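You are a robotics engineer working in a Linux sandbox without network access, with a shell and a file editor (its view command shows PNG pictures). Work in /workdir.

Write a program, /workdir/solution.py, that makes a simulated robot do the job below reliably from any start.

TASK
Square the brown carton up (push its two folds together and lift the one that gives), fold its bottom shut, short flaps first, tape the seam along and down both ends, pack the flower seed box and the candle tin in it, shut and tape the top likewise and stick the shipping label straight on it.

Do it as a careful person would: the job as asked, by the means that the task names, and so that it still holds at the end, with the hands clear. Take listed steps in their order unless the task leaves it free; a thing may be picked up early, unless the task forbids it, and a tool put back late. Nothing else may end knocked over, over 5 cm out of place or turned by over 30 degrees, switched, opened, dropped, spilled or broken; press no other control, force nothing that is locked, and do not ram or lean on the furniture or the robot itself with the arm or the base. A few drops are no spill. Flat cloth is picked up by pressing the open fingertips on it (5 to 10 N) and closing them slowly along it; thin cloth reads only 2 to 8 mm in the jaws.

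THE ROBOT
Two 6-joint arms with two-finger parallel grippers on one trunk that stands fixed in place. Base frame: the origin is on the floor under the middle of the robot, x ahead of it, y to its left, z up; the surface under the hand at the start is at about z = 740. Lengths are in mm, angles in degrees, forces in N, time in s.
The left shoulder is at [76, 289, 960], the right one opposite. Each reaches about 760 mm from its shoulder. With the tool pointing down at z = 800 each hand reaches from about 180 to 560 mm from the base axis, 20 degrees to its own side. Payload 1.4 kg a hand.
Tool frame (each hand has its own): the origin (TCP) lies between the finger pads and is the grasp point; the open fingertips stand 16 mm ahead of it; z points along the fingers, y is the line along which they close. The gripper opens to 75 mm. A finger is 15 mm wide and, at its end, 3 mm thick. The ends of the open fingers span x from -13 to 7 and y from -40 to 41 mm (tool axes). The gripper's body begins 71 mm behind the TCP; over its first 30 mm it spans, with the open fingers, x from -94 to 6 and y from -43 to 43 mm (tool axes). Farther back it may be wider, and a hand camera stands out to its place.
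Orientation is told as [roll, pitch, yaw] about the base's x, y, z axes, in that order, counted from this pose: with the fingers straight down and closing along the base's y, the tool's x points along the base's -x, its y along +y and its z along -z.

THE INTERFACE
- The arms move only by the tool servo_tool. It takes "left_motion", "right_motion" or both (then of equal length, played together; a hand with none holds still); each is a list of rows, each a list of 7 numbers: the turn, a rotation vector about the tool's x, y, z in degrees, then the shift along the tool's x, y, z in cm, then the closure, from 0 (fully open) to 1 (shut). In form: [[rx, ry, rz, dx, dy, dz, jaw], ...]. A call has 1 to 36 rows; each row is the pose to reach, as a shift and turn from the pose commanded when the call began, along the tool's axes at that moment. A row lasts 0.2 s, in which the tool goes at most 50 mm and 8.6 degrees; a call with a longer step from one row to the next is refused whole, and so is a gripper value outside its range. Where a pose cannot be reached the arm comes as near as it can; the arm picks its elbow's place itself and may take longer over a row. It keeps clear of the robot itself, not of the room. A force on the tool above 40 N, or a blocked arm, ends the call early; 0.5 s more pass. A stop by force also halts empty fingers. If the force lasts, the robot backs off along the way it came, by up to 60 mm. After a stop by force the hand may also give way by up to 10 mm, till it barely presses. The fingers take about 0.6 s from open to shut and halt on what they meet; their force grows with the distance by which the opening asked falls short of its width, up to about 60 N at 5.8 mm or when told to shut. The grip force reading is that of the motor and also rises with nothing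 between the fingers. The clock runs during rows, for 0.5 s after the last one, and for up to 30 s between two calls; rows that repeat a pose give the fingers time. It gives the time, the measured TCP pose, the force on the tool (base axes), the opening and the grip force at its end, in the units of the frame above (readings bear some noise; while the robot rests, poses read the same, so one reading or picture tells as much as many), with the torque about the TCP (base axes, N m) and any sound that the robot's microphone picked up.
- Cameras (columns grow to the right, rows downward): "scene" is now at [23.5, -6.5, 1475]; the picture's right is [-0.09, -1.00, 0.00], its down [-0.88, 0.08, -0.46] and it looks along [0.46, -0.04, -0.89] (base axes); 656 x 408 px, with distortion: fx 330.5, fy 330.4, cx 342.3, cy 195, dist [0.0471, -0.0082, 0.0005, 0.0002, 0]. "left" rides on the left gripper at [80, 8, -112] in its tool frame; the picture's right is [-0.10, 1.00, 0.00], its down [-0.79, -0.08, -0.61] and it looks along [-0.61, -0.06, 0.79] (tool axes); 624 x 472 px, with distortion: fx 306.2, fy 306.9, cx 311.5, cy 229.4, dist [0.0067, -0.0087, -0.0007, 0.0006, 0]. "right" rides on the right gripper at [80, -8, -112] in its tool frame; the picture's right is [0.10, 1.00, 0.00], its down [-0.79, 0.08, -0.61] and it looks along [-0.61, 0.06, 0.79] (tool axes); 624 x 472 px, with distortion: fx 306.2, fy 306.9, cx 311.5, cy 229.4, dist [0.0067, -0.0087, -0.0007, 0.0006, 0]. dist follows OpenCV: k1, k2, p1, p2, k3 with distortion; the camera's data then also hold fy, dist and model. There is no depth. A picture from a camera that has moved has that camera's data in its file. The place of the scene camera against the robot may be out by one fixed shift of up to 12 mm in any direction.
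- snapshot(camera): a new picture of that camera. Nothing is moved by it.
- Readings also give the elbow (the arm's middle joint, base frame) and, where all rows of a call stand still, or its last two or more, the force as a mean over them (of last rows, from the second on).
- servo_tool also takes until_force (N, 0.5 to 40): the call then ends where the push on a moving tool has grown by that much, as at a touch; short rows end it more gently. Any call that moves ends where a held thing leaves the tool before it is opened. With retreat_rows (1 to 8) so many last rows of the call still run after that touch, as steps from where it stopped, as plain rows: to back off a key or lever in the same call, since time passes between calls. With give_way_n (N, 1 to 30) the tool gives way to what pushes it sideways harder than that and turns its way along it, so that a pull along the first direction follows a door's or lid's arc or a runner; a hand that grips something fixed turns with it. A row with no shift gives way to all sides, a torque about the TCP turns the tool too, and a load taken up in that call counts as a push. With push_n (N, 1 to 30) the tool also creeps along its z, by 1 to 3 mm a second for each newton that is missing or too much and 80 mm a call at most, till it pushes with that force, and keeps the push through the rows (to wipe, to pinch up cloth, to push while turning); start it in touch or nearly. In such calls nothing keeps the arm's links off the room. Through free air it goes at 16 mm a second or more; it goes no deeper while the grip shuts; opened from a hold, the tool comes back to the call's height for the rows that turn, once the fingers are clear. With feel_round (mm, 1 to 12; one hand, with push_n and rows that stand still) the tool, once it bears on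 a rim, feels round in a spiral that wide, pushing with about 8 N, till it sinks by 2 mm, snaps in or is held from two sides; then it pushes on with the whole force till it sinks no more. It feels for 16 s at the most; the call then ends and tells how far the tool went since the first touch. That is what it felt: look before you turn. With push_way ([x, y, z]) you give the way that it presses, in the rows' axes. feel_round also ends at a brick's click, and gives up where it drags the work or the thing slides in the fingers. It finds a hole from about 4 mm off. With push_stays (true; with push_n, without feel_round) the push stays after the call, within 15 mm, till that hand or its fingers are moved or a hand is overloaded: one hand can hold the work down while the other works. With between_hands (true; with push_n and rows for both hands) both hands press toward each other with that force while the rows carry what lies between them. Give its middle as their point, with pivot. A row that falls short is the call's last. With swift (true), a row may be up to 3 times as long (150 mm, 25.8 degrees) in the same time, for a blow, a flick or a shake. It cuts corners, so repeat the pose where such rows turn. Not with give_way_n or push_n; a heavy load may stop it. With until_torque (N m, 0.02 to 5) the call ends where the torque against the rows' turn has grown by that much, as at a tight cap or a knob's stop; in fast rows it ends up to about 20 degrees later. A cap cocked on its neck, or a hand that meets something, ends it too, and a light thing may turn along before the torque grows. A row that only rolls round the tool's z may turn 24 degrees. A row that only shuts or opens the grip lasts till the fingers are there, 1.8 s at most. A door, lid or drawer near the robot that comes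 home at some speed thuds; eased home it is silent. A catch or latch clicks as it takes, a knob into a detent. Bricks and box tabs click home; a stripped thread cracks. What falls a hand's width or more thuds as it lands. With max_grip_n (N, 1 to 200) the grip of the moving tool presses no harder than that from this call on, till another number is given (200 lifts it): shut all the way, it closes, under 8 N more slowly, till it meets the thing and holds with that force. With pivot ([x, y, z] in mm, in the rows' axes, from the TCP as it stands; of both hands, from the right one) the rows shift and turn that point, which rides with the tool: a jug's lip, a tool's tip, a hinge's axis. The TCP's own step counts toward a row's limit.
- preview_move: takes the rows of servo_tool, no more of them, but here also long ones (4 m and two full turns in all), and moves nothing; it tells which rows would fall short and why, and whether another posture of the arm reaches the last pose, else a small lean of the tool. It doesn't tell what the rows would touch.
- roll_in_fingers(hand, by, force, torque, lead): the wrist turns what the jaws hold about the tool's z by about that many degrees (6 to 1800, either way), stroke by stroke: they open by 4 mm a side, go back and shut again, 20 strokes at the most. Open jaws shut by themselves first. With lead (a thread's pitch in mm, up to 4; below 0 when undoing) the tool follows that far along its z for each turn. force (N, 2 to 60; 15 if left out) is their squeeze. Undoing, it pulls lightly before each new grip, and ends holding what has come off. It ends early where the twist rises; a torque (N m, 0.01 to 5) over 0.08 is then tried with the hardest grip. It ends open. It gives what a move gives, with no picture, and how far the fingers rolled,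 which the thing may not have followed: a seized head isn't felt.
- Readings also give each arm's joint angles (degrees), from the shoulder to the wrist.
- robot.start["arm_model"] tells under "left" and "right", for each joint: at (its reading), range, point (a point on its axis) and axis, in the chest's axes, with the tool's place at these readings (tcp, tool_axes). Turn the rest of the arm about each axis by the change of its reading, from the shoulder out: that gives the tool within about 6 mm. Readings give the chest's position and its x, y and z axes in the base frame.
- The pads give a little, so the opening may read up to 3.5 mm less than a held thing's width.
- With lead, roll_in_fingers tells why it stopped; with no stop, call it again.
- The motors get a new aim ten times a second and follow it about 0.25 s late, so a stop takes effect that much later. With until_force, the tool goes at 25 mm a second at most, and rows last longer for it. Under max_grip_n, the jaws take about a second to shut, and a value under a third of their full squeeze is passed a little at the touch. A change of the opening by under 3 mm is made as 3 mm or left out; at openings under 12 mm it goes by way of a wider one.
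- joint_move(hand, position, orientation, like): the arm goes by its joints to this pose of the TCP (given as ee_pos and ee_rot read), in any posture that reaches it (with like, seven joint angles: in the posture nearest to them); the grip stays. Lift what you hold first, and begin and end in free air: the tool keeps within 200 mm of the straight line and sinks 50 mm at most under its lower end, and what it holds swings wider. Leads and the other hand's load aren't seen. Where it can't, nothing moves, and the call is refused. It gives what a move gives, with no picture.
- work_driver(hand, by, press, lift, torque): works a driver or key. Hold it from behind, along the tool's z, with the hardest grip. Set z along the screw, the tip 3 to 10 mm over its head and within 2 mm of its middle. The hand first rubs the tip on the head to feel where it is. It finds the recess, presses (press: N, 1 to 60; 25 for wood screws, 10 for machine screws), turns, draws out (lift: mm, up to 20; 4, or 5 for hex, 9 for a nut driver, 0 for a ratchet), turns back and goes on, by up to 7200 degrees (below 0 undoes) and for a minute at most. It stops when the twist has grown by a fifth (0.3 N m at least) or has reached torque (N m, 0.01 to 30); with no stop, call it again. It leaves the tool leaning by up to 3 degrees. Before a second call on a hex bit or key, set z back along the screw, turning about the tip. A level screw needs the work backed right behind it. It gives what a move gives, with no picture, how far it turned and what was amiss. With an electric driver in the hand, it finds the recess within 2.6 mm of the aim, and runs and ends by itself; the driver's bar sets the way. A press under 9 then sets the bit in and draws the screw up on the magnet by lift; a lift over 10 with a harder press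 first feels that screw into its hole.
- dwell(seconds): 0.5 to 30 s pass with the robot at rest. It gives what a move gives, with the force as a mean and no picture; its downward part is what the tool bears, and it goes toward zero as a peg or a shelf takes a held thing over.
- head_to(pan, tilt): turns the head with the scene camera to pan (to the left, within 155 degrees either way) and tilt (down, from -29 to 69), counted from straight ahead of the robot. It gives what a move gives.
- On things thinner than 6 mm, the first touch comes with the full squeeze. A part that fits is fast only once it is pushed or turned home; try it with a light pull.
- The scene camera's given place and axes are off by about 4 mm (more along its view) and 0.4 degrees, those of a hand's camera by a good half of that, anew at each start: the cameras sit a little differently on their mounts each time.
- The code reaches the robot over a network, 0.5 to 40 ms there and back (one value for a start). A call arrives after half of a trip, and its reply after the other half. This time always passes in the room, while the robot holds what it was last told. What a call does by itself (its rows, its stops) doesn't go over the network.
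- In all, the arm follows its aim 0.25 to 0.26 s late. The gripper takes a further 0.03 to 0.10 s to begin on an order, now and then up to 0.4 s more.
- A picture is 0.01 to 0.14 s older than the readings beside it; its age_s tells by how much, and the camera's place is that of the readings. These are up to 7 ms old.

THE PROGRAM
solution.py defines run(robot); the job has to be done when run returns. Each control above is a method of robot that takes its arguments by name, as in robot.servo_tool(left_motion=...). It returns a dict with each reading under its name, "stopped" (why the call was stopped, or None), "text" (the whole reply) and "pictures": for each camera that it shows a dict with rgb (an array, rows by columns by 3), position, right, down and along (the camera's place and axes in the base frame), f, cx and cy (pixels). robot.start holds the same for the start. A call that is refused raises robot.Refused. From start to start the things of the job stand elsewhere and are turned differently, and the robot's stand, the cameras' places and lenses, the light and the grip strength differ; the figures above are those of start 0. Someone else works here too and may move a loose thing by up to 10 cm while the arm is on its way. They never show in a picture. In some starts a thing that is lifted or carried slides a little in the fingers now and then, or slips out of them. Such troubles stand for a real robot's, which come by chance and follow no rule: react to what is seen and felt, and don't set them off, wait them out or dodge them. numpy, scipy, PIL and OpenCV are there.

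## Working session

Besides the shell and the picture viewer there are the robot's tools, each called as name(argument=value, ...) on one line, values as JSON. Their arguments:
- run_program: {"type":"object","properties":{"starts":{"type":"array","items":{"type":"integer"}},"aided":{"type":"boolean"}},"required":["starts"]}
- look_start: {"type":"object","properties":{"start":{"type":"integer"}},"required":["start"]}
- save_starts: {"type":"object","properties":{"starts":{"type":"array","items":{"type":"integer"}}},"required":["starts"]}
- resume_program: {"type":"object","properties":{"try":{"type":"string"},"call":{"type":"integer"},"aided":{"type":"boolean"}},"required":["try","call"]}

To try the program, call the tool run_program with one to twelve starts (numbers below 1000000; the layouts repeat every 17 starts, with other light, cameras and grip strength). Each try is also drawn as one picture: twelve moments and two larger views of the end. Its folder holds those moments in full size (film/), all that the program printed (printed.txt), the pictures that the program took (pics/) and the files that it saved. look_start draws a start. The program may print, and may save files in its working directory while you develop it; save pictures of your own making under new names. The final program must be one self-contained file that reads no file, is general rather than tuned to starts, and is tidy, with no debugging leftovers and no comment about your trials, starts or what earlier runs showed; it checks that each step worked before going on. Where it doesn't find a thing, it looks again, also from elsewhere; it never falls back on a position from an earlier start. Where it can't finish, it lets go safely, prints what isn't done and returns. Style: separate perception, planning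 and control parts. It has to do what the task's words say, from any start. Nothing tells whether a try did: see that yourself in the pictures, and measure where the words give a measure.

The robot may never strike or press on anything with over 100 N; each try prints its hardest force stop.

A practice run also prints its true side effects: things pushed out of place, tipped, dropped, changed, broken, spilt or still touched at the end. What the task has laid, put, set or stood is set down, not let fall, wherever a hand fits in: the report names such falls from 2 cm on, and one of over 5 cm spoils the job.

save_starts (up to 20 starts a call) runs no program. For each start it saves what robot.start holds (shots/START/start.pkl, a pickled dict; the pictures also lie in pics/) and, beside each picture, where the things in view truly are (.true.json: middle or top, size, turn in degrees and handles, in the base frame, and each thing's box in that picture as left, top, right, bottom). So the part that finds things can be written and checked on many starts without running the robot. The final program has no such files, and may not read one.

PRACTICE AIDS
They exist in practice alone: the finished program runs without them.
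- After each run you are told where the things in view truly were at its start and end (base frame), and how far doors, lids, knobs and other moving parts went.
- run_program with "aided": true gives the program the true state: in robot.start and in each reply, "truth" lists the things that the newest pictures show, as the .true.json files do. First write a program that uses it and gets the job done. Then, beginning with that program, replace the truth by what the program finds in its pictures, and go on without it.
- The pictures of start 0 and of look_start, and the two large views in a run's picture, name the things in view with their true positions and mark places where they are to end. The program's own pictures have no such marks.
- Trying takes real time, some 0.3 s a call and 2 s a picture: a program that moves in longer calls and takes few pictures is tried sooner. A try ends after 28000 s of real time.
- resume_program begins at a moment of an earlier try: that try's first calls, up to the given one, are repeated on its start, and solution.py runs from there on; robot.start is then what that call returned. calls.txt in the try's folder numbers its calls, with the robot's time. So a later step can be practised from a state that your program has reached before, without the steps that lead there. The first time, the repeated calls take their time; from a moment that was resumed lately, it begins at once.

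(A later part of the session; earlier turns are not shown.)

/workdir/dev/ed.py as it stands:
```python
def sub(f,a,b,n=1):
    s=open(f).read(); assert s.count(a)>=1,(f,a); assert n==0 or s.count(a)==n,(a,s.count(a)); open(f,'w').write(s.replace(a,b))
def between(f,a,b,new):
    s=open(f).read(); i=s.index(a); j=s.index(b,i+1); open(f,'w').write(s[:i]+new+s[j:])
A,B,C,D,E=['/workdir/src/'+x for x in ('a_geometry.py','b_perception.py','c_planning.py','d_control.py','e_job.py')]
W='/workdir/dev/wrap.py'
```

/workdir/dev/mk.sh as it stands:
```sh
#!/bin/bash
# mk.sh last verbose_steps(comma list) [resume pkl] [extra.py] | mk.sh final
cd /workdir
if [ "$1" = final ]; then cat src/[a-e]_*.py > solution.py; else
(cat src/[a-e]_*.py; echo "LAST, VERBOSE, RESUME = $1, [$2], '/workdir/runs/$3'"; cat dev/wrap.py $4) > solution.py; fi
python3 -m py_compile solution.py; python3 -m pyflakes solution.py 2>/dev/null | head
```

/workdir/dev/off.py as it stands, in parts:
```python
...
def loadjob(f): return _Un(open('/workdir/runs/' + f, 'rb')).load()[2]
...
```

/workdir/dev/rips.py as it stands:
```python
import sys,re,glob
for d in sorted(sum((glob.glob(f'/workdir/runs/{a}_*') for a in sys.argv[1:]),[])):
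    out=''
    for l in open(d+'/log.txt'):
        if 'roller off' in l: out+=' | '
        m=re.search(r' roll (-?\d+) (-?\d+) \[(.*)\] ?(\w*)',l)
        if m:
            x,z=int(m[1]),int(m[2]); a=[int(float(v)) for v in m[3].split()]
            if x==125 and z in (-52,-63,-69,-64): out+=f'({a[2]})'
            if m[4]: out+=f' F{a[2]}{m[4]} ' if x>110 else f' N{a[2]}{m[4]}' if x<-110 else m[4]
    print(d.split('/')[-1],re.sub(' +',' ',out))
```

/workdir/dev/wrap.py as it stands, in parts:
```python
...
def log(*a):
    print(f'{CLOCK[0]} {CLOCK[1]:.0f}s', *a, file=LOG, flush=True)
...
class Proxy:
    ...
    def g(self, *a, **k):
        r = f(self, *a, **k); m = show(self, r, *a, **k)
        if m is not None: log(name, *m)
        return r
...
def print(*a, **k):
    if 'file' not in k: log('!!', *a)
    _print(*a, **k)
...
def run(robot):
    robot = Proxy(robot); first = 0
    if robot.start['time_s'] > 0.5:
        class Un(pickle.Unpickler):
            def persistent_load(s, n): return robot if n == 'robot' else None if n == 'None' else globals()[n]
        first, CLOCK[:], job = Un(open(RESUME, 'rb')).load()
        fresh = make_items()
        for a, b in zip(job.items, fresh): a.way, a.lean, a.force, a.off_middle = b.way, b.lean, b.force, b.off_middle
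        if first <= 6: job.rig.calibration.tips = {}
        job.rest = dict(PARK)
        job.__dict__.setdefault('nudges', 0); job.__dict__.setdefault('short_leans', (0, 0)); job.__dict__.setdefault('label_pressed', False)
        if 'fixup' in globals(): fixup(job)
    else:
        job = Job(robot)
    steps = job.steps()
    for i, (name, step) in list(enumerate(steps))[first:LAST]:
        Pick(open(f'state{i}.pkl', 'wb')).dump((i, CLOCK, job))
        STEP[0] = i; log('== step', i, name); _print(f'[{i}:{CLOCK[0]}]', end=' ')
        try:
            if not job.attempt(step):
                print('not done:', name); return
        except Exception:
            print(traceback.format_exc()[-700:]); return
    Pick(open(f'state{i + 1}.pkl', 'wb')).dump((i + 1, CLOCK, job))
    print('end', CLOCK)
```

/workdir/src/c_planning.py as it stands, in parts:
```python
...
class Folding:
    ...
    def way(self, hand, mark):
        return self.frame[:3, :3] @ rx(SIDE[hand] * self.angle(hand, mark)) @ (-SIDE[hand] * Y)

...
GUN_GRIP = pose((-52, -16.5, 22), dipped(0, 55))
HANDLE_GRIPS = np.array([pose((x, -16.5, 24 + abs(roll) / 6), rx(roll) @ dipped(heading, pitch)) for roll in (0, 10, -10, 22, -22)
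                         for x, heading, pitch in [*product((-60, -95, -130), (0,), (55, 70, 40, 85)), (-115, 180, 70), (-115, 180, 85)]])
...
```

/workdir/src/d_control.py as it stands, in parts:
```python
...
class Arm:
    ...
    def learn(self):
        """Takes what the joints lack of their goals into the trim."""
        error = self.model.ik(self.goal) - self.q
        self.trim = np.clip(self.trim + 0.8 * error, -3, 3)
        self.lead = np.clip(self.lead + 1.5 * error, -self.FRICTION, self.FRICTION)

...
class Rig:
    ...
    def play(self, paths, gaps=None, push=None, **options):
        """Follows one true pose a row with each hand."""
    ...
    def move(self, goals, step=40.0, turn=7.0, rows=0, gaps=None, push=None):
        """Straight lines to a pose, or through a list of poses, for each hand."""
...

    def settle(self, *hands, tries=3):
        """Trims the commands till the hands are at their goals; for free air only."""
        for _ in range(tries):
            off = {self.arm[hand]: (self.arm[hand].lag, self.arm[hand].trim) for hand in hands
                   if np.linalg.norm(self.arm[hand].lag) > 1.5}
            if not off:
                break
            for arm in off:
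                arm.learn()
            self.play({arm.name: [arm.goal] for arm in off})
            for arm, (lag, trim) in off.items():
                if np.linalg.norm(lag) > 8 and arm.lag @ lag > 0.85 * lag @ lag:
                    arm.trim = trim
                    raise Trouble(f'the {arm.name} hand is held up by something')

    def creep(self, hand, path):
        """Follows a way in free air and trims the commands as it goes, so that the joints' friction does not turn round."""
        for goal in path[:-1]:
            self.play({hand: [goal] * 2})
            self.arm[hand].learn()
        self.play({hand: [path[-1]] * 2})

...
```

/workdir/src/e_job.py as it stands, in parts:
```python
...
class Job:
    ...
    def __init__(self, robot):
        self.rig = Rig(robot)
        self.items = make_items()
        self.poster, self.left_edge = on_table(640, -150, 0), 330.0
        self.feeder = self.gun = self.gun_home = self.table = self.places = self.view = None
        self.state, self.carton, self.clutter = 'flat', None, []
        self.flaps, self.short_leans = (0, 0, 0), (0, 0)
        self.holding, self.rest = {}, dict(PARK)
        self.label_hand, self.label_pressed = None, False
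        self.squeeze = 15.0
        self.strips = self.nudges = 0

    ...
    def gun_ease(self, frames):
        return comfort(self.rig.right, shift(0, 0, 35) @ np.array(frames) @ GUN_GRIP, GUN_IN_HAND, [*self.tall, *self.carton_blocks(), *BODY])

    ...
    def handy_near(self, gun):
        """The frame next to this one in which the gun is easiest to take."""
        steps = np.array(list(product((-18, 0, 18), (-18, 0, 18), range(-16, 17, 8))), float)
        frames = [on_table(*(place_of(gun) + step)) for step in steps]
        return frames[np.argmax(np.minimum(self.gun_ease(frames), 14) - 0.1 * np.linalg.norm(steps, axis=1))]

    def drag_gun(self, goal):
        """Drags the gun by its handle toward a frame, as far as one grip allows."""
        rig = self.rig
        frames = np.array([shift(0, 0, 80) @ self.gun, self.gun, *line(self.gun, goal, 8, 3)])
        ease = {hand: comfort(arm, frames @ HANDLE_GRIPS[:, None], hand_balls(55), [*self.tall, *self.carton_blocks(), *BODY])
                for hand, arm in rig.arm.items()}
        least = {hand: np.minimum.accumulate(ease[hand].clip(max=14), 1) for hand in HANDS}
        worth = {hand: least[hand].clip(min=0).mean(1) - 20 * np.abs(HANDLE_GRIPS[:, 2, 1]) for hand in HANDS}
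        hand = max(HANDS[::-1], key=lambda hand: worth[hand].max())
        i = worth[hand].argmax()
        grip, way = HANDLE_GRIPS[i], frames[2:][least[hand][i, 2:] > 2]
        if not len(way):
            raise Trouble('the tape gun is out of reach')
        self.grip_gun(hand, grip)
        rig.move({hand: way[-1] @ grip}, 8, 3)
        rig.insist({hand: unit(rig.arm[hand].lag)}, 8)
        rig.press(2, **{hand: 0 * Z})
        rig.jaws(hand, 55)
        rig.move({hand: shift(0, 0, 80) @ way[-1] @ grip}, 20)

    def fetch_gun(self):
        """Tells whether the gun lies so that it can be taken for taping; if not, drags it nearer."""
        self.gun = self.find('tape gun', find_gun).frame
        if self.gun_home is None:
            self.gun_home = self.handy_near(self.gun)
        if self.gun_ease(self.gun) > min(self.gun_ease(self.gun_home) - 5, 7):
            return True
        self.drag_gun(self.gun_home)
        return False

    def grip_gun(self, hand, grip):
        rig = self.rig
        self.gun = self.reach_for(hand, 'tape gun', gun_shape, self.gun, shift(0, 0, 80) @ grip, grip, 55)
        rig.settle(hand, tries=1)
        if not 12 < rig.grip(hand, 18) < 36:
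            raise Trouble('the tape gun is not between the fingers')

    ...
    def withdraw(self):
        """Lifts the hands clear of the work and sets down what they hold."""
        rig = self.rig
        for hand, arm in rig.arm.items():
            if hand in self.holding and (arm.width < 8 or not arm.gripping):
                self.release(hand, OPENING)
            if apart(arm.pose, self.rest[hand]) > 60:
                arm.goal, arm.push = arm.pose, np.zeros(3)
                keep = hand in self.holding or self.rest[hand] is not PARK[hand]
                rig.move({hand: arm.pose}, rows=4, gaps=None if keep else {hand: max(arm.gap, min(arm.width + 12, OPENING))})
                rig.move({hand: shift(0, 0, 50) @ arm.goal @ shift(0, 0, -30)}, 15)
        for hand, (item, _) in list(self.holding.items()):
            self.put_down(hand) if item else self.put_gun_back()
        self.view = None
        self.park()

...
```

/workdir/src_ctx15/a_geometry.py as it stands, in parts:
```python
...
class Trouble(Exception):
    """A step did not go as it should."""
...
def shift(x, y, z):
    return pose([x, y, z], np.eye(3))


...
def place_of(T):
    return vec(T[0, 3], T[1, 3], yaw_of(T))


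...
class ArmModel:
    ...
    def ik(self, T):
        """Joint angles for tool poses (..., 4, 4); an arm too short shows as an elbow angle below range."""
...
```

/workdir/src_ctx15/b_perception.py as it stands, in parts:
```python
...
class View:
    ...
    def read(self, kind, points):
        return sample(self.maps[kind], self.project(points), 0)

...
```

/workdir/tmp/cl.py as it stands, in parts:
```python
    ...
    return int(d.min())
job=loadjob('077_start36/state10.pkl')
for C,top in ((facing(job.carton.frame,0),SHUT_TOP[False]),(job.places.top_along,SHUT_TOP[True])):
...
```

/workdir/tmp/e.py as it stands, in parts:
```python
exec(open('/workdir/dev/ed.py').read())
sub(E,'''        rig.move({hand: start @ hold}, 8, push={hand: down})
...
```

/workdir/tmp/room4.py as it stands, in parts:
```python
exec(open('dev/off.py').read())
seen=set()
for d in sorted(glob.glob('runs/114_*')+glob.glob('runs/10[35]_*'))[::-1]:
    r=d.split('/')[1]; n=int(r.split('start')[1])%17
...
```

run_program(starts=[135,152,132,139,129,121,123])

```text
start 135: the program ran to its end; ended at 1201 s after 1236 calls; force stops 0; side effects: none; picture: runs/117_start135/film.png
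truly, at the start (base frame, mm): brown carton middle [395.0, -209.0, 742.0], turned -89.0 degrees; flower seed box middle [259.0, -55.0, 760.0], turned -117.0 degrees; brown carton inside top [351.0, -210.0, 818.0], turned -89.0 degrees; candle tin middle [320.0, 46.0, 761.0], turned 178.0 degrees; shipping label middle [542.0, 20.0, 815.0], turned -58.0 degrees; brown carton front bottom flap middle [306.0, -211.0, 742.0], turned to 0.0 degrees (shut 90.0, open 0.0); brown carton back bottom flap middle [309.0, -360.0, 751.0], turned to 0.0 degrees (shut 90.0, open 0.0); brown carton back wall middle [397.0, -359.0, 751.0], turned to 178.0 degrees (shut 90.0, open 0.0); brown carton left bottom flap middle [310.0, -175.0, 748.0], turned to 0.0 degrees (shut 90.0, open 0.0); brown carton left wall middle [395.0, -174.0, 748.0], turned to 2.0 degrees (shut 90.0, open 0.0); brown carton front top flap middle [484.0, -208.0, 742.0], turned to 0.0 degrees (shut 90.0, open 0.0); brown carton back top flap middle [486.0, -358.0, 751.0], turned to 0.0 degrees (shut 90.0, open 0.0); brown carton left top flap middle [480.0, -173.0, 748.0], turned to 0.0 degrees (shut 90.0, open 0.0); spare tape roll middle [335.0, 255.0, 764.0], turned -90.0 degrees; leaflet middle [642.0, -290.0, 873.0], turned -96.0 degrees; label feeder middle [564.0, 34.0, 777.0], turned -58.0 degrees
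truly, at the end (base frame, mm): candle tin middle [410.0, -130.0, 766.0], turned -128.0 degrees; shipping label middle [432.0, -173.0, 845.0], turned -80.0 degrees; spare tape roll middle [335.0, 255.0, 764.0], turned -90.0 degrees; green tape gun middle [446.0, -629.0, 769.0], turned -5.0 degrees; spare printer roll middle [555.0, 225.0, 780.0], turned -90.0 degrees; brown carton right top flap middle [351.0, -158.0, 839.0], turned to 90.0 degrees (shut 90.0, open 0.0); brown carton right wall middle [313.0, -165.0, 792.0], turned to 87.4 degrees (shut 90.0, open 0.0); brown carton front top flap middle [433.0, -186.0, 843.0], turned to 90.3 degrees (shut 90.0, open 0.0)
truly, parts that move: brown carton front bottom flap turns from 90 (shut) to 0 (open) degrees: 0 at the start, -0.3 to 90.3 on the way, 90 at the end; brown carton back bottom flap turns from 90 (shut) to 0 (open) degrees: 0 at the start, -13 to 90.3 on the way, 90.2 at the end; brown carton back wall turns from 90 (shut) to 0 (open) degrees: 178 at the start, 45 to 178 on the way, 92.6 at the end; brown carton left bottom flap turns from 90 (shut) to 0 (open) degrees: 0 at the start, 0 to 147.3 on the way, 89.7 at the end; brown carton left wall turns from 90 (shut) to 0 (open) degrees: 2 at the start, 2 to 135 on the way, 87.4 at the end; brown carton front top flap turns from 90 (shut) to 0 (open) degrees: 0 at the start, -3.2 to 90.3 on the way, 90.3 at the end; brown carton back top flap turns from 90 (shut) to 0 (open) degrees: 0 at the start, -4 to 90.3 on the way, 90.2 at the end; brown carton left top flap turns from 90 (shut) to 0 (open) degrees: 0 at the start, 0 to 144.8 on the way, 90 at the end
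[0:0] [1:6] [2:52] [3:52] [4:89] [5:130] [6:156] [7:202] [8:249] [9:273] [10:449] [11:623] [12:691] [13:734] [14:778] [15:938] [16:1123] end [1236, 1200.9]

start 152: the program ran to its end; ended at 1220 s after 1257 calls; force stops 0; side effects: none; picture: runs/117_start152/film.png
truly, at the start (base frame, mm): brown carton middle [395.0, -209.0, 742.0], turned -89.0 degrees; flower seed box middle [259.0, -55.0, 760.0], turned -117.0 degrees; brown carton inside top [351.0, -210.0, 818.0], turned -89.0 degrees; candle tin middle [320.0, 46.0, 761.0], turned 178.0 degrees; shipping label middle [542.0, 20.0, 815.0], turned -58.0 degrees; brown carton front bottom flap middle [306.0, -211.0, 742.0], turned to 0.0 degrees (shut 90.0, open 0.0); brown carton left bottom flap middle [310.0, -175.0, 748.0], turned to 0.0 degrees (shut 90.0, open 0.0); brown carton back bottom flap middle [309.0, -360.0, 751.0], turned to 0.0 degrees (shut 90.0, open 0.0); brown carton left wall middle [395.0, -174.0, 748.0], turned to 2.0 degrees (shut 90.0, open 0.0); brown carton back wall middle [397.0, -359.0, 751.0], turned to 178.0 degrees (shut 90.0, open 0.0); brown carton front top flap middle [484.0, -208.0, 742.0], turned to 0.0 degrees (shut 90.0, open 0.0); brown carton left top flap middle [480.0, -173.0, 748.0], turned to 0.0 degrees (shut 90.0, open 0.0); brown carton back top flap middle [486.0, -358.0, 751.0], turned to 0.0 degrees (shut 90.0, open 0.0); spare tape roll middle [335.0, 255.0, 764.0], turned -90.0 degrees; label feeder middle [564.0, 34.0, 777.0], turned -58.0 degrees; leaflet middle [642.0, -290.0, 873.0], turned -96.0 degrees
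truly, at the end (base frame, mm): candle tin middle [404.0, -127.0, 766.0], turned -160.0 degrees; shipping label middle [429.0, -170.0, 845.0], turned -80.0 degrees; spare tape roll middle [335.0, 255.0, 764.0], turned -90.0 degrees; green tape gun middle [447.0, -630.0, 769.0], turned -6.0 degrees; spare printer roll middle [555.0, 225.0, 780.0], turned -90.0 degrees; brown carton right top flap middle [350.0, -154.0, 839.0], turned to 90.0 degrees (shut 90.0, open 0.0); brown carton right wall middle [313.0, -161.0, 792.0], turned to 87.4 degrees (shut 90.0, open 0.0); brown carton front top flap middle [432.0, -182.0, 843.0], turned to 90.3 degrees (shut 90.0, open 0.0)
truly, parts that move: brown carton front bottom flap turns from 90 (shut) to 0 (open) degrees: 0 at the start, -1.1 to 90.3 on the way, 90 at the end; brown carton left bottom flap turns from 90 (shut) to 0 (open) degrees: 0 at the start, 0 to 148.8 on the way, 89.7 at the end; brown carton back bottom flap turns from 90 (shut) to 0 (open) degrees: 0 at the start, -13 to 90.3 on the way, 90.2 at the end; brown carton left wall turns from 90 (shut) to 0 (open) degrees: 2 at the start, 2 to 135 on the way, 87.4 at the end; brown carton back wall turns from 90 (shut) to 0 (open) degrees: 178 at the start, 45 to 178 on the way, 92.6 at the end; brown carton front top flap turns from 90 (shut) to 0 (open) degrees: 0 at the start, -2 to 90.3 on the way, 90.3 at the end; brown carton left top flap turns from 90 (shut) to 0 (open) degrees: 0 at the start, 0 to 143.6 on the way, 90 at the end; brown carton back top flap turns from 90 (shut) to 0 (open) degrees: 0 at the start, -5.6 to 90.3 on the way, 90.2 at the end
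[0:0] [1:6] [2:52] [3:52] [4:89] [5:126] [6:176] [7:223] [8:274] [9:298] [10:472] [11:658] [12:728] [13:774] [14:812] [15:958] [16:1139] end [1257, 1219.6]

start 132: the program ran to its end; ended at 1196 s after 1233 calls; force stops 0; side effects: none; picture: runs/117_start132/film.png
truly, at the start (base frame, mm): brown carton middle [389.0, -217.0, 742.0], turned -100.0 degrees; flower seed box middle [335.0, -7.0, 760.0], turned 78.0 degrees; brown carton inside top [345.0, -209.0, 818.0], turned -100.0 degrees; candle tin middle [301.0, 100.0, 761.0], turned -118.0 degrees; shipping label middle [536.0, 24.0, 815.0], turned -104.0 degrees; brown carton left bottom flap middle [312.0, -167.0, 748.0], turned to 0.0 degrees (shut 90.0, open 0.0); brown carton front bottom flap middle [301.0, -201.0, 742.0], turned to 0.0 degrees (shut 90.0, open 0.0); brown carton left wall middle [395.0, -182.0, 748.0], turned to 2.0 degrees (shut 90.0, open 0.0); brown carton back bottom flap middle [275.0, -348.0, 751.0], turned to 0.0 degrees (shut 90.0, open 0.0); brown carton back wall middle [362.0, -364.0, 751.0], turned to 178.0 degrees (shut 90.0, open 0.0); brown carton left top flap middle [479.0, -197.0, 748.0], turned to 0.0 degrees (shut 90.0, open 0.0); brown carton front top flap middle [476.0, -232.0, 742.0], turned to 0.0 degrees (shut 90.0, open 0.0); brown carton back top flap middle [450.0, -380.0, 751.0], turned to 0.0 degrees (shut 90.0, open 0.0); spare tape roll middle [385.0, 255.0, 764.0], turned -90.0 degrees; label feeder middle [561.0, 18.0, 777.0], turned -104.0 degrees; leaflet middle [674.0, -318.0, 873.0], turned -101.0 degrees
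truly, at the end (base frame, mm): shipping label middle [436.0, -125.0, 845.0], turned -81.0 degrees; spare tape roll middle [385.0, 255.0, 764.0], turned -90.0 degrees; green tape gun middle [487.0, -673.0, 769.0], turned -11.0 degrees; brown carton right top flap middle [364.0, -164.0, 839.0], turned to 90.0 degrees (shut 90.0, open 0.0); brown carton right wall middle [326.0, -171.0, 792.0], turned to 87.4 degrees (shut 90.0, open 0.0); brown carton front top flap middle [446.0, -193.0, 843.0], turned to 90.2 degrees (shut 90.0, open 0.0)
truly, parts that move: brown carton left bottom flap turns from 90 (shut) to 0 (open) degrees: 0 at the start, 0 to 146 on the way, 89.7 at the end; brown carton front bottom flap turns from 90 (shut) to 0 (open) degrees: 0 at the start, -0.6 to 90.3 on the way, 90 at the end; brown carton left wall turns from 90 (shut) to 0 (open) degrees: 2 at the start, 2 to 135 on the way, 87.4 at the end; brown carton back bottom flap turns from 90 (shut) to 0 (open) degrees: 0 at the start, -13.2 to 90.3 on the way, 90 at the end; brown carton back wall turns from 90 (shut) to 0 (open) degrees: 178 at the start, 45 to 178 on the way, 92.6 at the end; brown carton left top flap turns from 90 (shut) to 0 (open) degrees: 0 at the start, 0 to 147.2 on the way, 90 at the end; brown carton front top flap turns from 90 (shut) to 0 (open) degrees: 0 at the start, -2.3 to 90.3 on the way, 90.2 at the end; brown carton back top flap turns from 90 (shut) to 0 (open) degrees: 0 at the start, -7.2 to 90.3 on the way, 90.3 at the end
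[0:0] [1:6] [2:51] [3:51] [4:92] [5:134] [6:158] [7:203] [8:252] [9:274] [10:438] [11:622] [12:690] [13:732] [14:776] [15:946] [16:1122] end [1233, 1195.7]

start 139: the program ran to its end; ended at 1210 s after 1217 calls; force stops 0; side effects: none; picture: runs/117_start139/film.png
truly, at the start (base frame, mm): flower seed box middle [350.0, -44.0, 760.0], turned -15.0 degrees; brown carton inside top [427.0, -239.0, 818.0], turned -85.0 degrees; candle tin middle [468.0, 21.0, 761.0], turned -20.0 degrees; shipping label middle [577.0, -19.0, 815.0], turned -89.0 degrees; spare tape roll middle [385.0, 305.0, 764.0], turned -90.0 degrees; brown carton left bottom flap middle [383.0, -208.0, 748.0], turned to 0.0 degrees (shut 90.0, open 0.0); brown carton front bottom flap middle [383.0, -243.0, 742.0], turned to 0.0 degrees (shut 90.0, open 0.0); brown carton left wall middle [468.0, -200.0, 748.0], turned to 2.0 degrees (shut 90.0, open 0.0); brown carton back bottom flap middle [396.0, -392.0, 751.0], turned to 0.0 degrees (shut 90.0, open 0.0); spare printer roll middle [605.0, 275.0, 780.0], turned -90.0 degrees; brown carton left top flap middle [553.0, -192.0, 748.0], turned to 0.0 degrees (shut 90.0, open 0.0); brown carton back wall middle [485.0, -384.0, 751.0], turned to 178.0 degrees (shut 90.0, open 0.0); brown carton front top flap middle [560.0, -227.0, 742.0], turned to 0.0 degrees (shut 90.0, open 0.0); brown carton back top flap middle [573.0, -376.0, 751.0], turned to 0.0 degrees (shut 90.0, open 0.0); label feeder middle [603.0, -19.0, 777.0], turned -89.0 degrees
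truly, at the end (base frame, mm): brown carton middle [470.0, -265.0, 792.0], turned -175.0 degrees; shipping label middle [463.0, -163.0, 846.0], turned -85.0 degrees; spare tape roll middle [385.0, 305.0, 764.0], turned -90.0 degrees; green tape gun middle [494.0, -631.0, 769.0], turned 4.0 degrees; brown carton right top flap middle [387.0, -193.0, 839.0], turned to 90.0 degrees (shut 90.0, open 0.0); brown carton right wall middle [349.0, -198.0, 792.0], turned to 87.6 degrees (shut 90.0, open 0.0); brown carton front top flap middle [467.0, -227.0, 843.0], turned to 90.2 degrees (shut 90.0, open 0.0); spare printer roll middle [605.0, 275.0, 780.0], turned -90.0 degrees; spare tape roll middle [465.0, -805.0, 764.0], turned -90.0 degrees
truly, parts that move: brown carton left bottom flap turns from 90 (shut) to 0 (open) degrees: 0 at the start, 0 to 145.7 on the way, 89.7 at the end; brown carton front bottom flap turns from 90 (shut) to 0 (open) degrees: 0 at the start, -0.3 to 90.3 on the way, 90.1 at the end; brown carton left wall turns from 90 (shut) to 0 (open) degrees: 2 at the start, 2 to 135 on the way, 87.6 at the end; brown carton back bottom flap turns from 90 (shut) to 0 (open) degrees: 0 at the start, -13.4 to 90.3 on the way, 90 at the end; brown carton left top flap turns from 90 (shut) to 0 (open) degrees: 0 at the start, 0 to 145.9 on the way, 90 at the end; brown carton back wall turns from 90 (shut) to 0 (open) degrees: 178 at the start, 45 to 178 on the way, 92.4 at the end; brown carton front top flap turns from 90 (shut) to 0 (open) degrees: 0 at the start, -3.6 to 90.3 on the way, 90.2 at the end; brown carton back top flap turns from 90 (shut) to 0 (open) degrees: 0 at the start, -6.6 to 90.3 on the way, 90.3 at the end
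[0:0] [1:6] [2:53] [3:53] [4:90] [5:132] [6:156] [7:202] [8:253] [9:273] [10:455] [11:633] [12:701] [13:741] [14:781] [15:931] [16:1105] end [1217, 1209.7]

start 129: the program ran to its end; ended at 1228 s after 1270 calls; force stops 0; side effects: none; picture: runs/117_start129/film.png
truly, at the start (base frame, mm): brown carton middle [335.0, -186.0, 742.0], turned -99.0 degrees; flower seed box middle [255.0, 47.0, 760.0], turned 131.0 degrees; brown carton inside top [291.0, -179.0, 818.0], turned -99.0 degrees; candle tin middle [417.0, 144.0, 761.0], turned 163.0 degrees; shipping label middle [525.0, 116.0, 815.0], turned -76.0 degrees; brown carton left bottom flap middle [257.0, -138.0, 748.0], turned to 0.0 degrees (shut 90.0, open 0.0); brown carton left wall middle [341.0, -152.0, 748.0], turned to 2.0 degrees (shut 90.0, open 0.0); brown carton front bottom flap middle [248.0, -172.0, 742.0], turned to 0.0 degrees (shut 90.0, open 0.0); label feeder middle [550.0, 122.0, 777.0], turned -76.0 degrees; brown carton left top flap middle [425.0, -165.0, 748.0], turned to 0.0 degrees (shut 90.0, open 0.0); brown carton front top flap middle [423.0, -200.0, 742.0], turned to 0.0 degrees (shut 90.0, open 0.0); spare tape roll middle [335.0, 355.0, 764.0], turned -90.0 degrees; brown carton back bottom flap middle [224.0, -320.0, 751.0], turned to 0.0 degrees (shut 90.0, open 0.0); brown carton back wall middle [312.0, -334.0, 751.0], turned to 178.0 degrees (shut 90.0, open 0.0); brown carton back top flap middle [399.0, -348.0, 751.0], turned to 0.0 degrees (shut 90.0, open 0.0); spare printer roll middle [555.0, 325.0, 780.0], turned -90.0 degrees
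truly, at the end (base frame, mm): brown carton middle [452.0, -183.0, 792.0], turned -167.0 degrees; shipping label middle [427.0, -82.0, 845.0], turned -78.0 degrees; spare tape roll middle [335.0, 355.0, 764.0], turned -90.0 degrees; green tape gun middle [447.0, -564.0, 769.0], turned 14.0 degrees; spare tape roll middle [415.0, -755.0, 764.0], turned -90.0 degrees; spare printer roll middle [555.0, 325.0, 780.0], turned -90.0 degrees; brown carton back wall middle [413.0, -34.0, 792.0], turned to 92.4 degrees (shut 90.0, open 0.0); label feeder middle [550.0, 122.0, 777.0], turned -76.0 degrees
truly, parts that move: brown carton left bottom flap turns from 90 (shut) to 0 (open) degrees: 0 at the start, 0 to 143.6 on the way, 89.7 at the end; brown carton left wall turns from 90 (shut) to 0 (open) degrees: 2 at the start, 2 to 135 on the way, 87.6 at the end; brown carton front bottom flap turns from 90 (shut) to 0 (open) degrees: 0 at the start, -1.5 to 90.3 on the way, 90 at the end; brown carton left top flap turns from 90 (shut) to 0 (open) degrees: 0 at the start, 0 to 145.3 on the way, 89.9 at the end; brown carton front top flap turns from 90 (shut) to 0 (open) degrees: 0 at the start, -0.8 to 90.3 on the way, 90.2 at the end; brown carton back bottom flap turns from 90 (shut) to 0 (open) degrees: 0 at the start, -11.2 to 90.3 on the way, 90 at the end; brown carton back wall turns from 90 (shut) to 0 (open) degrees: 178 at the start, 45 to 178 on the way, 92.4 at the end; brown carton back top flap turns from 90 (shut) to 0 (open) degrees: 0 at the start, -5.6 to 90.3 on the way, 90.2 at the end
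[0:0] [1:6] [2:52] [3:52] trouble: stopped in row 6 (left hand): the held thing left the tool
[4:117] [5:158] [6:184] [7:230] [8:281] [9:303] [10:475] [11:657] [12:725] [13:771] [14:819] [15:981] [16:1161] end [1270, 1227.8]

start 121: the program ran to its end; ended at 643 s after 617 calls; force stops 0; side effects: none; picture: runs/117_start121/film.png
truly, at the start (base frame, mm): brown carton middle [465.0, -229.0, 742.0], turned -93.0 degrees; flower seed box middle [363.0, 52.0, 760.0], turned -86.0 degrees; brown carton inside top [421.0, -227.0, 818.0], turned -93.0 degrees; candle tin middle [465.0, 140.0, 761.0], turned -118.0 degrees; shipping label middle [617.0, 58.0, 815.0], turned -114.0 degrees; brown carton left bottom flap middle [382.0, -190.0, 748.0], turned to 0.0 degrees (shut 90.0, open 0.0); brown carton front bottom flap middle [377.0, -225.0, 742.0], turned to 0.0 degrees (shut 90.0, open 0.0); spare tape roll middle [435.0, 255.0, 764.0], turned -90.0 degrees; brown carton left wall middle [467.0, -194.0, 748.0], turned to 2.0 degrees (shut 90.0, open 0.0); brown carton back bottom flap middle [370.0, -375.0, 751.0], turned to 0.0 degrees (shut 90.0, open 0.0); brown carton back wall middle [459.0, -379.0, 751.0], turned to 178.0 degrees (shut 90.0, open 0.0); brown carton left top flap middle [552.0, -198.0, 748.0], turned to 0.0 degrees (shut 90.0, open 0.0); brown carton front top flap middle [554.0, -233.0, 742.0], turned to 0.0 degrees (shut 90.0, open 0.0); label feeder middle [641.0, 48.0, 777.0], turned -114.0 degrees; brown carton back top flap middle [548.0, -383.0, 751.0], turned to 0.0 degrees (shut 90.0, open 0.0)
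truly, at the end (base frame, mm): brown carton middle [440.0, -51.0, 866.0], turned -180.0 degrees; flower seed box middle [316.0, 218.0, 760.0], turned 19.0 degrees; brown carton inside top [440.0, -128.0, 911.0], turned -180.0 degrees; candle tin middle [465.0, 140.0, 761.0], turned -118.0 degrees; shipping label middle [617.0, 58.0, 815.0], turned -114.0 degrees; spare tape roll middle [435.0, 255.0, 764.0], turned -90.0 degrees; brown carton back wall middle [436.0, -205.0, 866.0], turned to 91.6 degrees (shut 90.0, open 0.0); brown carton back bottom flap middle [436.0, -174.0, 940.0], turned to 53.2 degrees (shut 90.0, open 0.0); brown carton right wall middle [326.0, -128.0, 866.0], turned to 88.4 degrees (shut 90.0, open 0.0); brown carton right bottom flap middle [364.0, -129.0, 914.0], turned to 88.3 degrees (shut 90.0, open 0.0); brown carton front bottom flap middle [440.0, -81.0, 940.0], turned to 52.7 degrees (shut 90.0, open 0.0); green tape gun middle [549.0, -641.0, 769.0], turned 15.0 degrees
truly, parts that move: brown carton left bottom flap turns from 90 (shut) to 0 (open) degrees: 0 at the start, 0 to 147.3 on the way, 89.4 at the end; brown carton front bottom flap turns from 90 (shut) to 0 (open) degrees: 0 at the start, -0.5 to 90.3 on the way, 52.7 at the end; brown carton left wall turns from 90 (shut) to 0 (open) degrees: 2 at the start, 2 to 135 on the way, 88.4 at the end; brown carton back bottom flap turns from 90 (shut) to 0 (open) degrees: 0 at the start, -11.1 to 90.3 on the way, 53.2 at the end; brown carton back wall turns from 90 (shut) to 0 (open) degrees: 178 at the start, 45 to 178 on the way, 91.6 at the end; brown carton left top flap turns from 90 (shut) to 0 (open) degrees: 0 at the start, 0 to 0 on the way, -0 at the end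; brown carton front top flap turns from 90 (shut) to 0 (open) degrees: 0 at the start, -2.9 to 5.1 on the way, 1.1 at the end; brown carton back top flap turns from 90 (shut) to 0 (open) degrees: 0 at the start, -0.4 to 9.4 on the way, 1.5 at the end
[0:0] [1:6] [2:52] [3:52] [4:91] [5:91] [6:117] [7:163] [8:216] [9:238] [10:510] trouble: the right hand is held up by something
trouble: the right hand is held up by something
trouble: the right hand is held up by something
trouble: the right hand is held up by something
trouble: the right hand is held up by something
not done: tape the bottom

start 123: the program ran to its end; ended at 1192 s after 1199 calls; force stops 0; side effects: none; picture: runs/117_start123/film.png
truly, at the start (base frame, mm): brown carton middle [399.0, -160.0, 742.0], turned -95.0 degrees; flower seed box middle [315.0, 69.0, 760.0], turned 167.0 degrees; brown carton inside top [355.0, -156.0, 818.0], turned -95.0 degrees; candle tin middle [388.0, 216.0, 761.0], turned 12.0 degrees; shipping label middle [567.0, 91.0, 815.0], turned -122.0 degrees; brown carton left bottom flap middle [318.0, -117.0, 748.0], turned to 0.0 degrees (shut 90.0, open 0.0); brown carton front bottom flap middle [311.0, -152.0, 742.0], turned to 0.0 degrees (shut 90.0, open 0.0); brown carton left wall middle [402.0, -125.0, 748.0], turned to 2.0 degrees (shut 90.0, open 0.0); brown carton back bottom flap middle [297.0, -301.0, 751.0], turned to 0.0 degrees (shut 90.0, open 0.0); spare tape roll middle [385.0, 355.0, 764.0], turned -90.0 degrees; brown carton left top flap middle [487.0, -133.0, 748.0], turned to 0.0 degrees (shut 90.0, open 0.0); brown carton back wall middle [385.0, -310.0, 751.0], turned to 178.0 degrees (shut 90.0, open 0.0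); brown carton front top flap middle [488.0, -169.0, 742.0], turned to 0.0 degrees (shut 90.0, open 0.0); label feeder middle [589.0, 77.0, 777.0], turned -122.0 degrees; brown carton back top flap middle [473.0, -318.0, 751.0], turned to 0.0 degrees (shut 90.0, open 0.0); spare printer roll middle [605.0, 325.0, 780.0], turned -90.0 degrees
truly, at the end (base frame, mm): brown carton middle [453.0, -181.0, 792.0], turned -167.0 degrees; shipping label middle [426.0, -80.0, 845.0], turned -77.0 degrees; spare tape roll middle [385.0, 355.0, 764.0], turned -90.0 degrees; green tape gun middle [471.0, -525.0, 769.0], turned 6.0 degrees; spare tape roll middle [465.0, -755.0, 764.0], turned -90.0 degrees; brown carton back wall middle [411.0, -33.0, 792.0], turned to 92.6 degrees (shut 90.0, open 0.0); brown carton right wall middle [323.0, -133.0, 792.0], turned to 87.4 degrees (shut 90.0, open 0.0); spare printer roll middle [605.0, 325.0, 780.0], turned -90.0 degrees
truly, parts that move: brown carton left bottom flap turns from 90 (shut) to 0 (open) degrees: 0 at the start, 0 to 142.9 on the way, 89.7 at the end; brown carton front bottom flap turns from 90 (shut) to 0 (open) degrees: 0 at the start, -1.2 to 90.3 on the way, 90 at the end; brown carton left wall turns from 90 (shut) to 0 (open) degrees: 2 at the start, 2 to 135 on the way, 87.4 at the end; brown carton back bottom flap turns from 90 (shut) to 0 (open) degrees: 0 at the start, -13.4 to 90.3 on the way, 90.1 at the end; brown carton left top flap turns from 90 (shut) to 0 (open) degrees: 0 at the start, 0 to 146.6 on the way, 89.9 at the end; brown carton back wall turns from 90 (shut) to 0 (open) degrees: 178 at the start, 45 to 178 on the way, 92.6 at the end; brown carton front top flap turns from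 90 (shut) to 0 (open) degrees: 0 at the start, -1 to 90.3 on the way, 90.2 at the end; brown carton back top flap turns from 90 (shut) to 0 (open) degrees: 0 at the start, -2.3 to 90.3 on the way, 90.2 at the end
[0:0] [1:6] [2:51] [3:51] [4:84] [5:84] [6:136] [7:182] [8:235] [9:257] [10:421] [11:600] [12:670] [13:714] [14:758] [15:896] [16:1082] end [1199, 1191.8]
```

```bash
cd /workdir; sed -n '/== step 10/,$p' runs/117_start121/log.txt | head -24 | cut -c1-170; for r in 105_start104 ; do sed -n '/== step 10/,$p' runs/$r/log.txt | head -14 | cut -c1-120; done; grep "extended" runs/117_start121/log.txt | cut -c1-220
```

```text
510 549s == step 10 tape the bottom
510 549s find carton [ 438.3 -126.8   -0.1] [89. 82. 58. 52.] q0.89
510 549s find tape gun [ 552.7 -644.7   30.5] [] q0.76
512 555s held_up -2,4,-8
520 559s   refit q0.80 d12
520 559s approach right tape gun [ 562.9 -639.    30.5]
534 568s grip right 31.1 15.4 -4,0,-4
542 573s insist 3N 12/-5,6,-9
550 580s held_up -1,2,0
551 580s find carton [ 438.4 -127.    -0.1] [90. 79. 57. 52.] q0.89
551 580s find tape gun [ 546.1 -642.7   16.4] [] q0.75
553 585s held_up -3,3,1
561 588s   refit q0.76 d20
563 590s held_up 4,-2,-7
567 591s settle ('right', '519,-676,842', 'lag', '8,-7,13', '-46,76,19,65,60,-60')
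567 591s !! trouble: the right hand is held up by something
573 597s held_up 0,-1,-1
574 597s find carton [ 438.5 -127.    -0. ] [90. 82. 58. 52.] q0.89
574 597s find tape gun [ 546.5 -643.1   16.2] [] q0.75
576 602s held_up 3,-3,12
578 602s settle ('right', '501,-673,842', 'lag', '2,-4,11', '-47,66,37,56,59,-61')
578 602s !! trouble: the right hand is held up by something
584 609s held_up 2,1,0
585 609s find carton [ 438.5 -127.    -0.1] [89. 81. 59. 53.] q0.89
403 485s == step 10 tape the bottom
403 485s find carton [ 432.9 -121.     1.5] [92. 81. 54. 53.] q0.86
403 485s find tape gun [ 554.2 -644.2   30.7] [] q0.74
405 491s held_up -3,1,-2
409 493s   refit q0.80 d8
409 493s approach right tape gun [ 560.8 -641.4   30.2]
415 496s !! trouble: the tape gun has been moved
421 503s held_up 0,0,2
422 503s find carton [ 432.8 -121.1    1.3] [92. 82. 55. 53.] q0.86
422 503s find tape gun [ 553.7 -644.1   30.9] [] q0.74
424 508s held_up -3,4,-3
432 512s   refit q0.78 d13
432 512s approach right tape gun [ 564.5 -638.6   30.3]
446 521s grip right 30.9
52 68s extended [ 463.2 -227.9  -92.6] slllllrrrrr L [ 0.3 -0.3  0.   0.   1.5  1.6] [-1.3  0.9 -3.9] -1.6 R [ 0.3 -0.5  0.6  5.1  0.   3. ] [-2.5 -0.8  0.9] -0.9 0.978
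163 216s extended [ 408.5 -121.8  -87.2] slllllrrrrr L [ 0.2  0.3  0.1 -0.6  1.5  1.5] [-1.7  1.3 -1.9] -1.4 R [ 0.1 -0.3  0.8  4.7  0.1  2.8] [-2.2 -1.1  1.1] -0.8 0.98
```

```bash
cd /workdir; sed -n '/== step 10/,$p' runs/117_start121/log.txt | grep settle | cut -c1-170; cat > tmp/gun1.py <<'EOF'
exec(open('dev/off.py').read())
import re
rows=[]
for d in sorted(glob.glob('runs/11[47]_*')+glob.glob('runs/10[35]_*')):
    r=d.split('/')[1]; n=int(r.split('start')[1])%17
    if not os.path.exists(d+'/state10.pkl'): continue
    j=loadjob(r+'/state10.pkl'); h=j.handy_near(j.gun); a=j.rig.right
    L=open(d+'/log.txt').read(); L=L[L.index('== step 10'):]
    num=lambda s:np.array(s.split(),float)
    ds=[(num(m[2])-num(m[1]))[:2].round().astype(int).tolist() for m in re.finditer(r'find tape gun \[(.*?)\].*\n(?:.*(?:held_up|refit).*\n)*.*approach right tape gun \[(.*?)\]',L)]
    rows.append((n,r,place_of(j.gun).round(),int(j.gun_ease(j.gun)),int(j.gun_ease(h)),'J3',[int(a.model.ik(shift(0,0,80)@g@GUN_GRIP)[2]) for g in (j.gun,h)],ds))
for r in sorted(rows,key=lambda r:r[6][0])[:14]: print(*r)
EOF
python3 tmp/gun1.py; grep -n "def bent" -A12 src/a_geometry.py
```

```text
567 591s settle ('right', '519,-676,842', 'lag', '8,-7,13', '-46,76,19,65,60,-60')
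578 602s settle ('right', '501,-673,842', 'lag', '2,-4,11', '-47,66,37,56,59,-61')
589 614s settle ('right', '501,-673,842', 'lag', '3,-5,14', '-47,66,39,55,59,-61')
600 625s settle ('right', '501,-673,842', 'lag', '4,-5,13', '-47,66,39,55,59,-61')
611 636s settle ('right', '501,-673,842', 'lag', '4,-3,9', '-47,66,37,56,59,-62')
2 105_start104 [ 555. -643.   31.] -4 15 J3 [0, 56] [[7, 3], [11, 6], [15, 1], [12, 4], [10, 3], [11, 2]]
2 117_start121 [ 553. -644.   31.] -3 13 J3 [0, 49] [[10, 6]]
5 114_start124 [ 595. -659.    3.] -1 13 J3 [7, 50] [[6, 2], [7, -2], [8, -3]]
5 103_start90 [ 594. -658.    3.] -1 13 J3 [8, 52] [[4, 1], [9, 0], [8, -2]]
14 103_start82 [ 597. -637.    2.] 6 13 J3 [19, 51] [[13, 4], [11, 2], [12, 2]]
14 114_start133 [ 596. -636.    2.] 7 13 J3 [24, 52] [[14, 2], [12, 0]]
11 105_start113 [ 572. -598.   13.] 10 14 J3 [40, 53] [[6, 0], [6, 0]]
7 103_start92 [ 536. -656.   -7.] 19 19 J3 [68, 68] [[4, 8], [4, 8]]
1 105_start103 [ 519. -595.   10.] 19 19 J3 [70, 70] [[5, 2], [6, 2], [4, 2]]
1 114_start120 [ 516. -596.   10.] 19 19 J3 [70, 70] [[4, 1], [4, 1]]
3 103_start88 [ 493. -631.    3.] 21 21 J3 [76, 76] [[8, 6], [8, 4]]
9 105_start111 [ 547. -579.    7.] 21 21 J3 [76, 76] [[8, 3], [9, 4], [9, 3], [8, 3]]
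3 114_start122 [ 496. -630.    4.] 21 21 J3 [76, 76] [[4, 3], [6, 3]]
3 117_start139 [ 495. -630.    3.] 22 22 J3 [77, 77] [[10, 3], [8, 3]]
242:    def bent(self, q):
243-        """Nearly the same pose with the elbow kept from going straight, where it may turn over."""
244-        return q + max(24 - q[2], 0) * vec(0, -0.5, 1, -0.5, 0, 0)
245-
246-    def margin(self, q):
247-        return np.minimum(q - self.lo, self.hi - q).min(-1)
248-
249-    def changed(self, move, extra):
250-        """The same arm with its foot moved and a longer tool."""
251-        other = copy.copy(self)
252-        other.foot, other.tip = self.foot + move, self.tip + extra * Z
253-        return other
254-
```

```bash
cd /workdir; python3 - <<'EOF'
exec(open('dev/ed.py').read())
between(D,'    def settle(self','    def creep(','''    def settle(self, *hands, tries=3):
        """Trims the commands till the hands are at their goals; for free air only."""
        before = {self.arm[hand]: (self.arm[hand].lag, self.arm[hand].trim) for hand in hands}
        for count in range(tries):
            off = [arm for arm in before if np.linalg.norm(arm.lag) > 1.5]
            if not off:
                break
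            for arm in off:
                arm.learn()
            self.play({arm.name: [arm.goal] for arm in off})
            for arm, (lag, trim) in before.items():
                if count and np.linalg.norm(lag) > 8 and arm.lag @ lag > 0.8 * lag @ lag:
                    arm.trim = trim
                    raise Trouble(f'the {arm.name} hand is held up by something')

''')
sub(E,"arm.goal, arm.push = arm.pose, np.zeros(3)","arm.goal, arm.push, arm.trim = arm.pose, np.zeros(3), np.zeros(6)")
sub(E,"gun_shape, self.gun, shift(0, 0, 80) @ grip, grip, 55)","gun_shape, self.gun, OVER_GUN @ grip, grip, 55)")
sub(E,"frames = np.array([shift(0, 0, 80) @ self.gun, self.gun,","frames = np.array([self.gun @ OVER_GUN, self.gun,")
sub(E,"rig.move({hand: shift(0, 0, 80) @ way[-1] @ grip}, 20)","rig.move({hand: way[-1] @ OVER_GUN @ grip}, 20)")
sub(C,"HANDLE_GRIPS = ","OVER_GUN = shift(-18, 0, 78)\nHANDLE_GRIPS = ")
sub(E,'''        if self.gun_ease(self.gun) > min(self.gun_ease(self.gun_home) - 5, 7):
            return True
        self.drag_gun(self.gun_home)
''','''        if self.gun_ease(self.gun) > min(self.gun_ease(self.gun_home) - 3, 10) - np.clip(self.drags - 1, 0, 2) * 2:
            self.drags = 0
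            return True
        self.drags += 1
        self.drag_gun(self.gun_home)
''')
sub(E,"self.strips = self.nudges = 0","self.strips = self.nudges = self.drags = 0")
sub(W,"job.__dict__.setdefault('nudges', 0);","job.__dict__.setdefault('drags', 0);")
EOF
dev/mk.sh 11 "" 117_start121/state10.pkl
```

```text
(no output)
```

resume_program(try="117_start121", call=510)

```text
start 121: the program ran to its end; ended at 745 s after 255 calls; force stops 0; side effects: none; picture: runs/118_start121/film.png
truly, at the start (base frame, mm): brown carton middle [465.0, -229.0, 742.0], turned -93.0 degrees; flower seed box middle [363.0, 52.0, 760.0], turned -86.0 degrees; brown carton inside top [421.0, -227.0, 818.0], turned -93.0 degrees; candle tin middle [465.0, 140.0, 761.0], turned -118.0 degrees; shipping label middle [617.0, 58.0, 815.0], turned -114.0 degrees; brown carton left bottom flap middle [382.0, -190.0, 748.0], turned to 0.0 degrees (shut 90.0, open 0.0); brown carton front bottom flap middle [377.0, -225.0, 742.0], turned to 0.0 degrees (shut 90.0, open 0.0); spare tape roll middle [435.0, 255.0, 764.0], turned -90.0 degrees; brown carton left wall middle [467.0, -194.0, 748.0], turned to 2.0 degrees (shut 90.0, open 0.0); brown carton back bottom flap middle [370.0, -375.0, 751.0], turned to 0.0 degrees (shut 90.0, open 0.0); brown carton back wall middle [459.0, -379.0, 751.0], turned to 178.0 degrees (shut 90.0, open 0.0); brown carton left top flap middle [552.0, -198.0, 748.0], turned to 0.0 degrees (shut 90.0, open 0.0); brown carton front top flap middle [554.0, -233.0, 742.0], turned to 0.0 degrees (shut 90.0, open 0.0); label feeder middle [641.0, 48.0, 777.0], turned -114.0 degrees; brown carton back top flap middle [548.0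, -383.0, 751.0], turned to 0.0 degrees (shut 90.0, open 0.0)
truly, at the end (base frame, mm): brown carton middle [440.0, -52.0, 866.0], turned -180.0 degrees; flower seed box middle [316.0, 218.0, 760.0], turned 19.0 degrees; brown carton inside top [441.0, -129.0, 911.0], turned -180.0 degrees; candle tin middle [465.0, 140.0, 761.0], turned -118.0 degrees; shipping label middle [617.0, 58.0, 815.0], turned -114.0 degrees; spare tape roll middle [435.0, 255.0, 764.0], turned -90.0 degrees; brown carton back wall middle [437.0, -206.0, 866.0], turned to 91.8 degrees (shut 90.0, open 0.0); brown carton right wall middle [327.0, -130.0, 866.0], turned to 88.2 degrees (shut 90.0, open 0.0); brown carton right bottom flap middle [365.0, -130.0, 913.0], turned to 90.0 degrees (shut 90.0, open 0.0); brown carton back bottom flap middle [436.0, -167.0, 917.0], turned to 90.3 degrees (shut 90.0, open 0.0); brown carton back top flap middle [437.0, -204.0, 778.0], turned to 2.0 degrees (shut 90.0, open 0.0)
truly, parts that move: brown carton left bottom flap turns from 90 (shut) to 0 (open) degrees: 0 at the start, 0 to 147.3 on the way, 90.1 at the end; brown carton front bottom flap turns from 90 (shut) to 0 (open) degrees: 0 at the start, -0.5 to 90.3 on the way, 90.3 at the end; brown carton left wall turns from 90 (shut) to 0 (open) degrees: 2 at the start, 2 to 135 on the way, 88.2 at the end; brown carton back bottom flap turns from 90 (shut) to 0 (open) degrees: 0 at the start, -11.1 to 90.3 on the way, 90.3 at the end; brown carton back wall turns from 90 (shut) to 0 (open) degrees: 178 at the start, 45 to 178 on the way, 91.8 at the end; brown carton left top flap turns from 90 (shut) to 0 (open) degrees: 0 at the start, 0 to 0 on the way, -0 at the end; brown carton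 front top flap turns from 90 (shut) to 0 (open) degrees: 0 at the start, -2.9 to 5.1 on the way, 0.3 at the end; brown carton back top flap turns from 90 (shut) to 0 (open) degrees: 0 at the start, -0.4 to 9.4 on the way, 2 at the end
[10:510] trouble: the right hand is held up by something
end [765, 745.3]
```

```bash
cd /workdir; grep -v " roll \|find carton" runs/118_start121/log.txt | cut -c1-110; python3 dev/rips.py 117 118
```

```text
510 549s == step 10 tape the bottom
511 549s find tape gun [ 552.5 -644.5   30.7] [] q0.75
513 555s held_up -1,3,-7
519 557s settle ('right', '494,-699,846', 'lag', '-3,3,-6', '-49,51,67,28,60,-81')
519 557s !! trouble: the right hand is held up by something
525 564s held_up 1,0,0
526 564s find tape gun [ 553.  -644.5   30.6] [] q0.75
528 569s held_up -2,1,-2
536 572s   refit q0.77 d16
536 572s approach right tape gun [ 566.9 -637.6   30.4]
550 582s grip right 31.7 14.5 -4,1,-5
558 587s insist 3N 12/-4,5,-10
566 595s held_up -1,1,0
567 595s find tape gun [ 544.6 -640.4   16.6] [] q0.75
569 600s held_up -4,3,-4
574 602s   refit q0.76 d19
576 604s held_up -1,-1,0
584 607s   refit q0.75 d7
584 607s approach right tape gun [ 561.  -646.    15.9]
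598 617s grip right 22.0 16.6 0,3,-1
600 619s grip right 22.0 53.7 0,3,-1
604 622s held_up -1,-1,8
608 636s held_up -5,0,0
616 639s   refit q0.69 d16
616 639s roller off [-1.2 -8.7  0.5]
617 639s   refit q0.89 d1
619 645s held_up -1,0,-2
672 674s SHORT left hand would fall short: row 4 (row 4: the arm would meet the other arm; short by 15.0 mm an
673 675s REACH 
674 676s RESYNC left
676 678s held_up 1,0,-1
702 691s held_up 0,-2,-5
740 714s held_up -2,0,4
744 724s held_up 2,-4,6
762 742s held_up -3,0,1
764 745s held_up -1,-3,1
765 745s tape length 67
765 745s find tape gun [ 555.4 -631.5   14.6] [] q0.75
765 745s !! end [765, 745.3]
117_start121 
117_start123  | (-58) F-46r F-38r F-13r rrrrrrrrrrr N-10r N-26r N-45r N-56s | (-61) F-61r F-50sr F-35r F-17r rrrrrrrrrrrr N-19r N-26r N-45r N-61sr
117_start129  | (-61) F-54r F-43r F-24r rrrrrrrrrrr N-17r N-31r N-48r N-59s | (-62) F-62r F-57sr F-43r F-20r rrrrrrrrrrr N-20r N-27r N-45r N-62sr
117_start132  | (-65) F-58r F-47r F-26r rrrrrrrrrrr N-16r N-28r N-47r N-57s | (-58) F-58r F-40r F-22r rrrrrrrrrrr N-19r N-27r N-56r N-63sr
117_start135  | (-61) F-55r F-43r F-17r rrrrrrrrrrrr N-15r N-28r N-52r N-57s | (-60) F-60r F-51sr F-34r F-16r rrrrrrrrrrrr N-23r N-48r N-57sr
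117_start139  | (-61) F-57r F-39r F-23r rrrrrrrrrrrr N-24r N-26r N-54r N-63s | F-65r (-60) F-54sr F-34r F-20r rrrrrrrrrrrr N-25r N-49r N-59sr
117_start152  | (-62) F-49r F-34r F-14r rrrrrrrrrr N-14r N-27r N-51r N-54s | (-60) F-60r F-53sr F-34r F-11r rrrrrrrrrrrr N-19r N-27r N-47r N-62sr
118_start121  | (-63) F-47r F-37r F-18r rrrrrrrrrr N-14r N-30r N-47r N-56s
```

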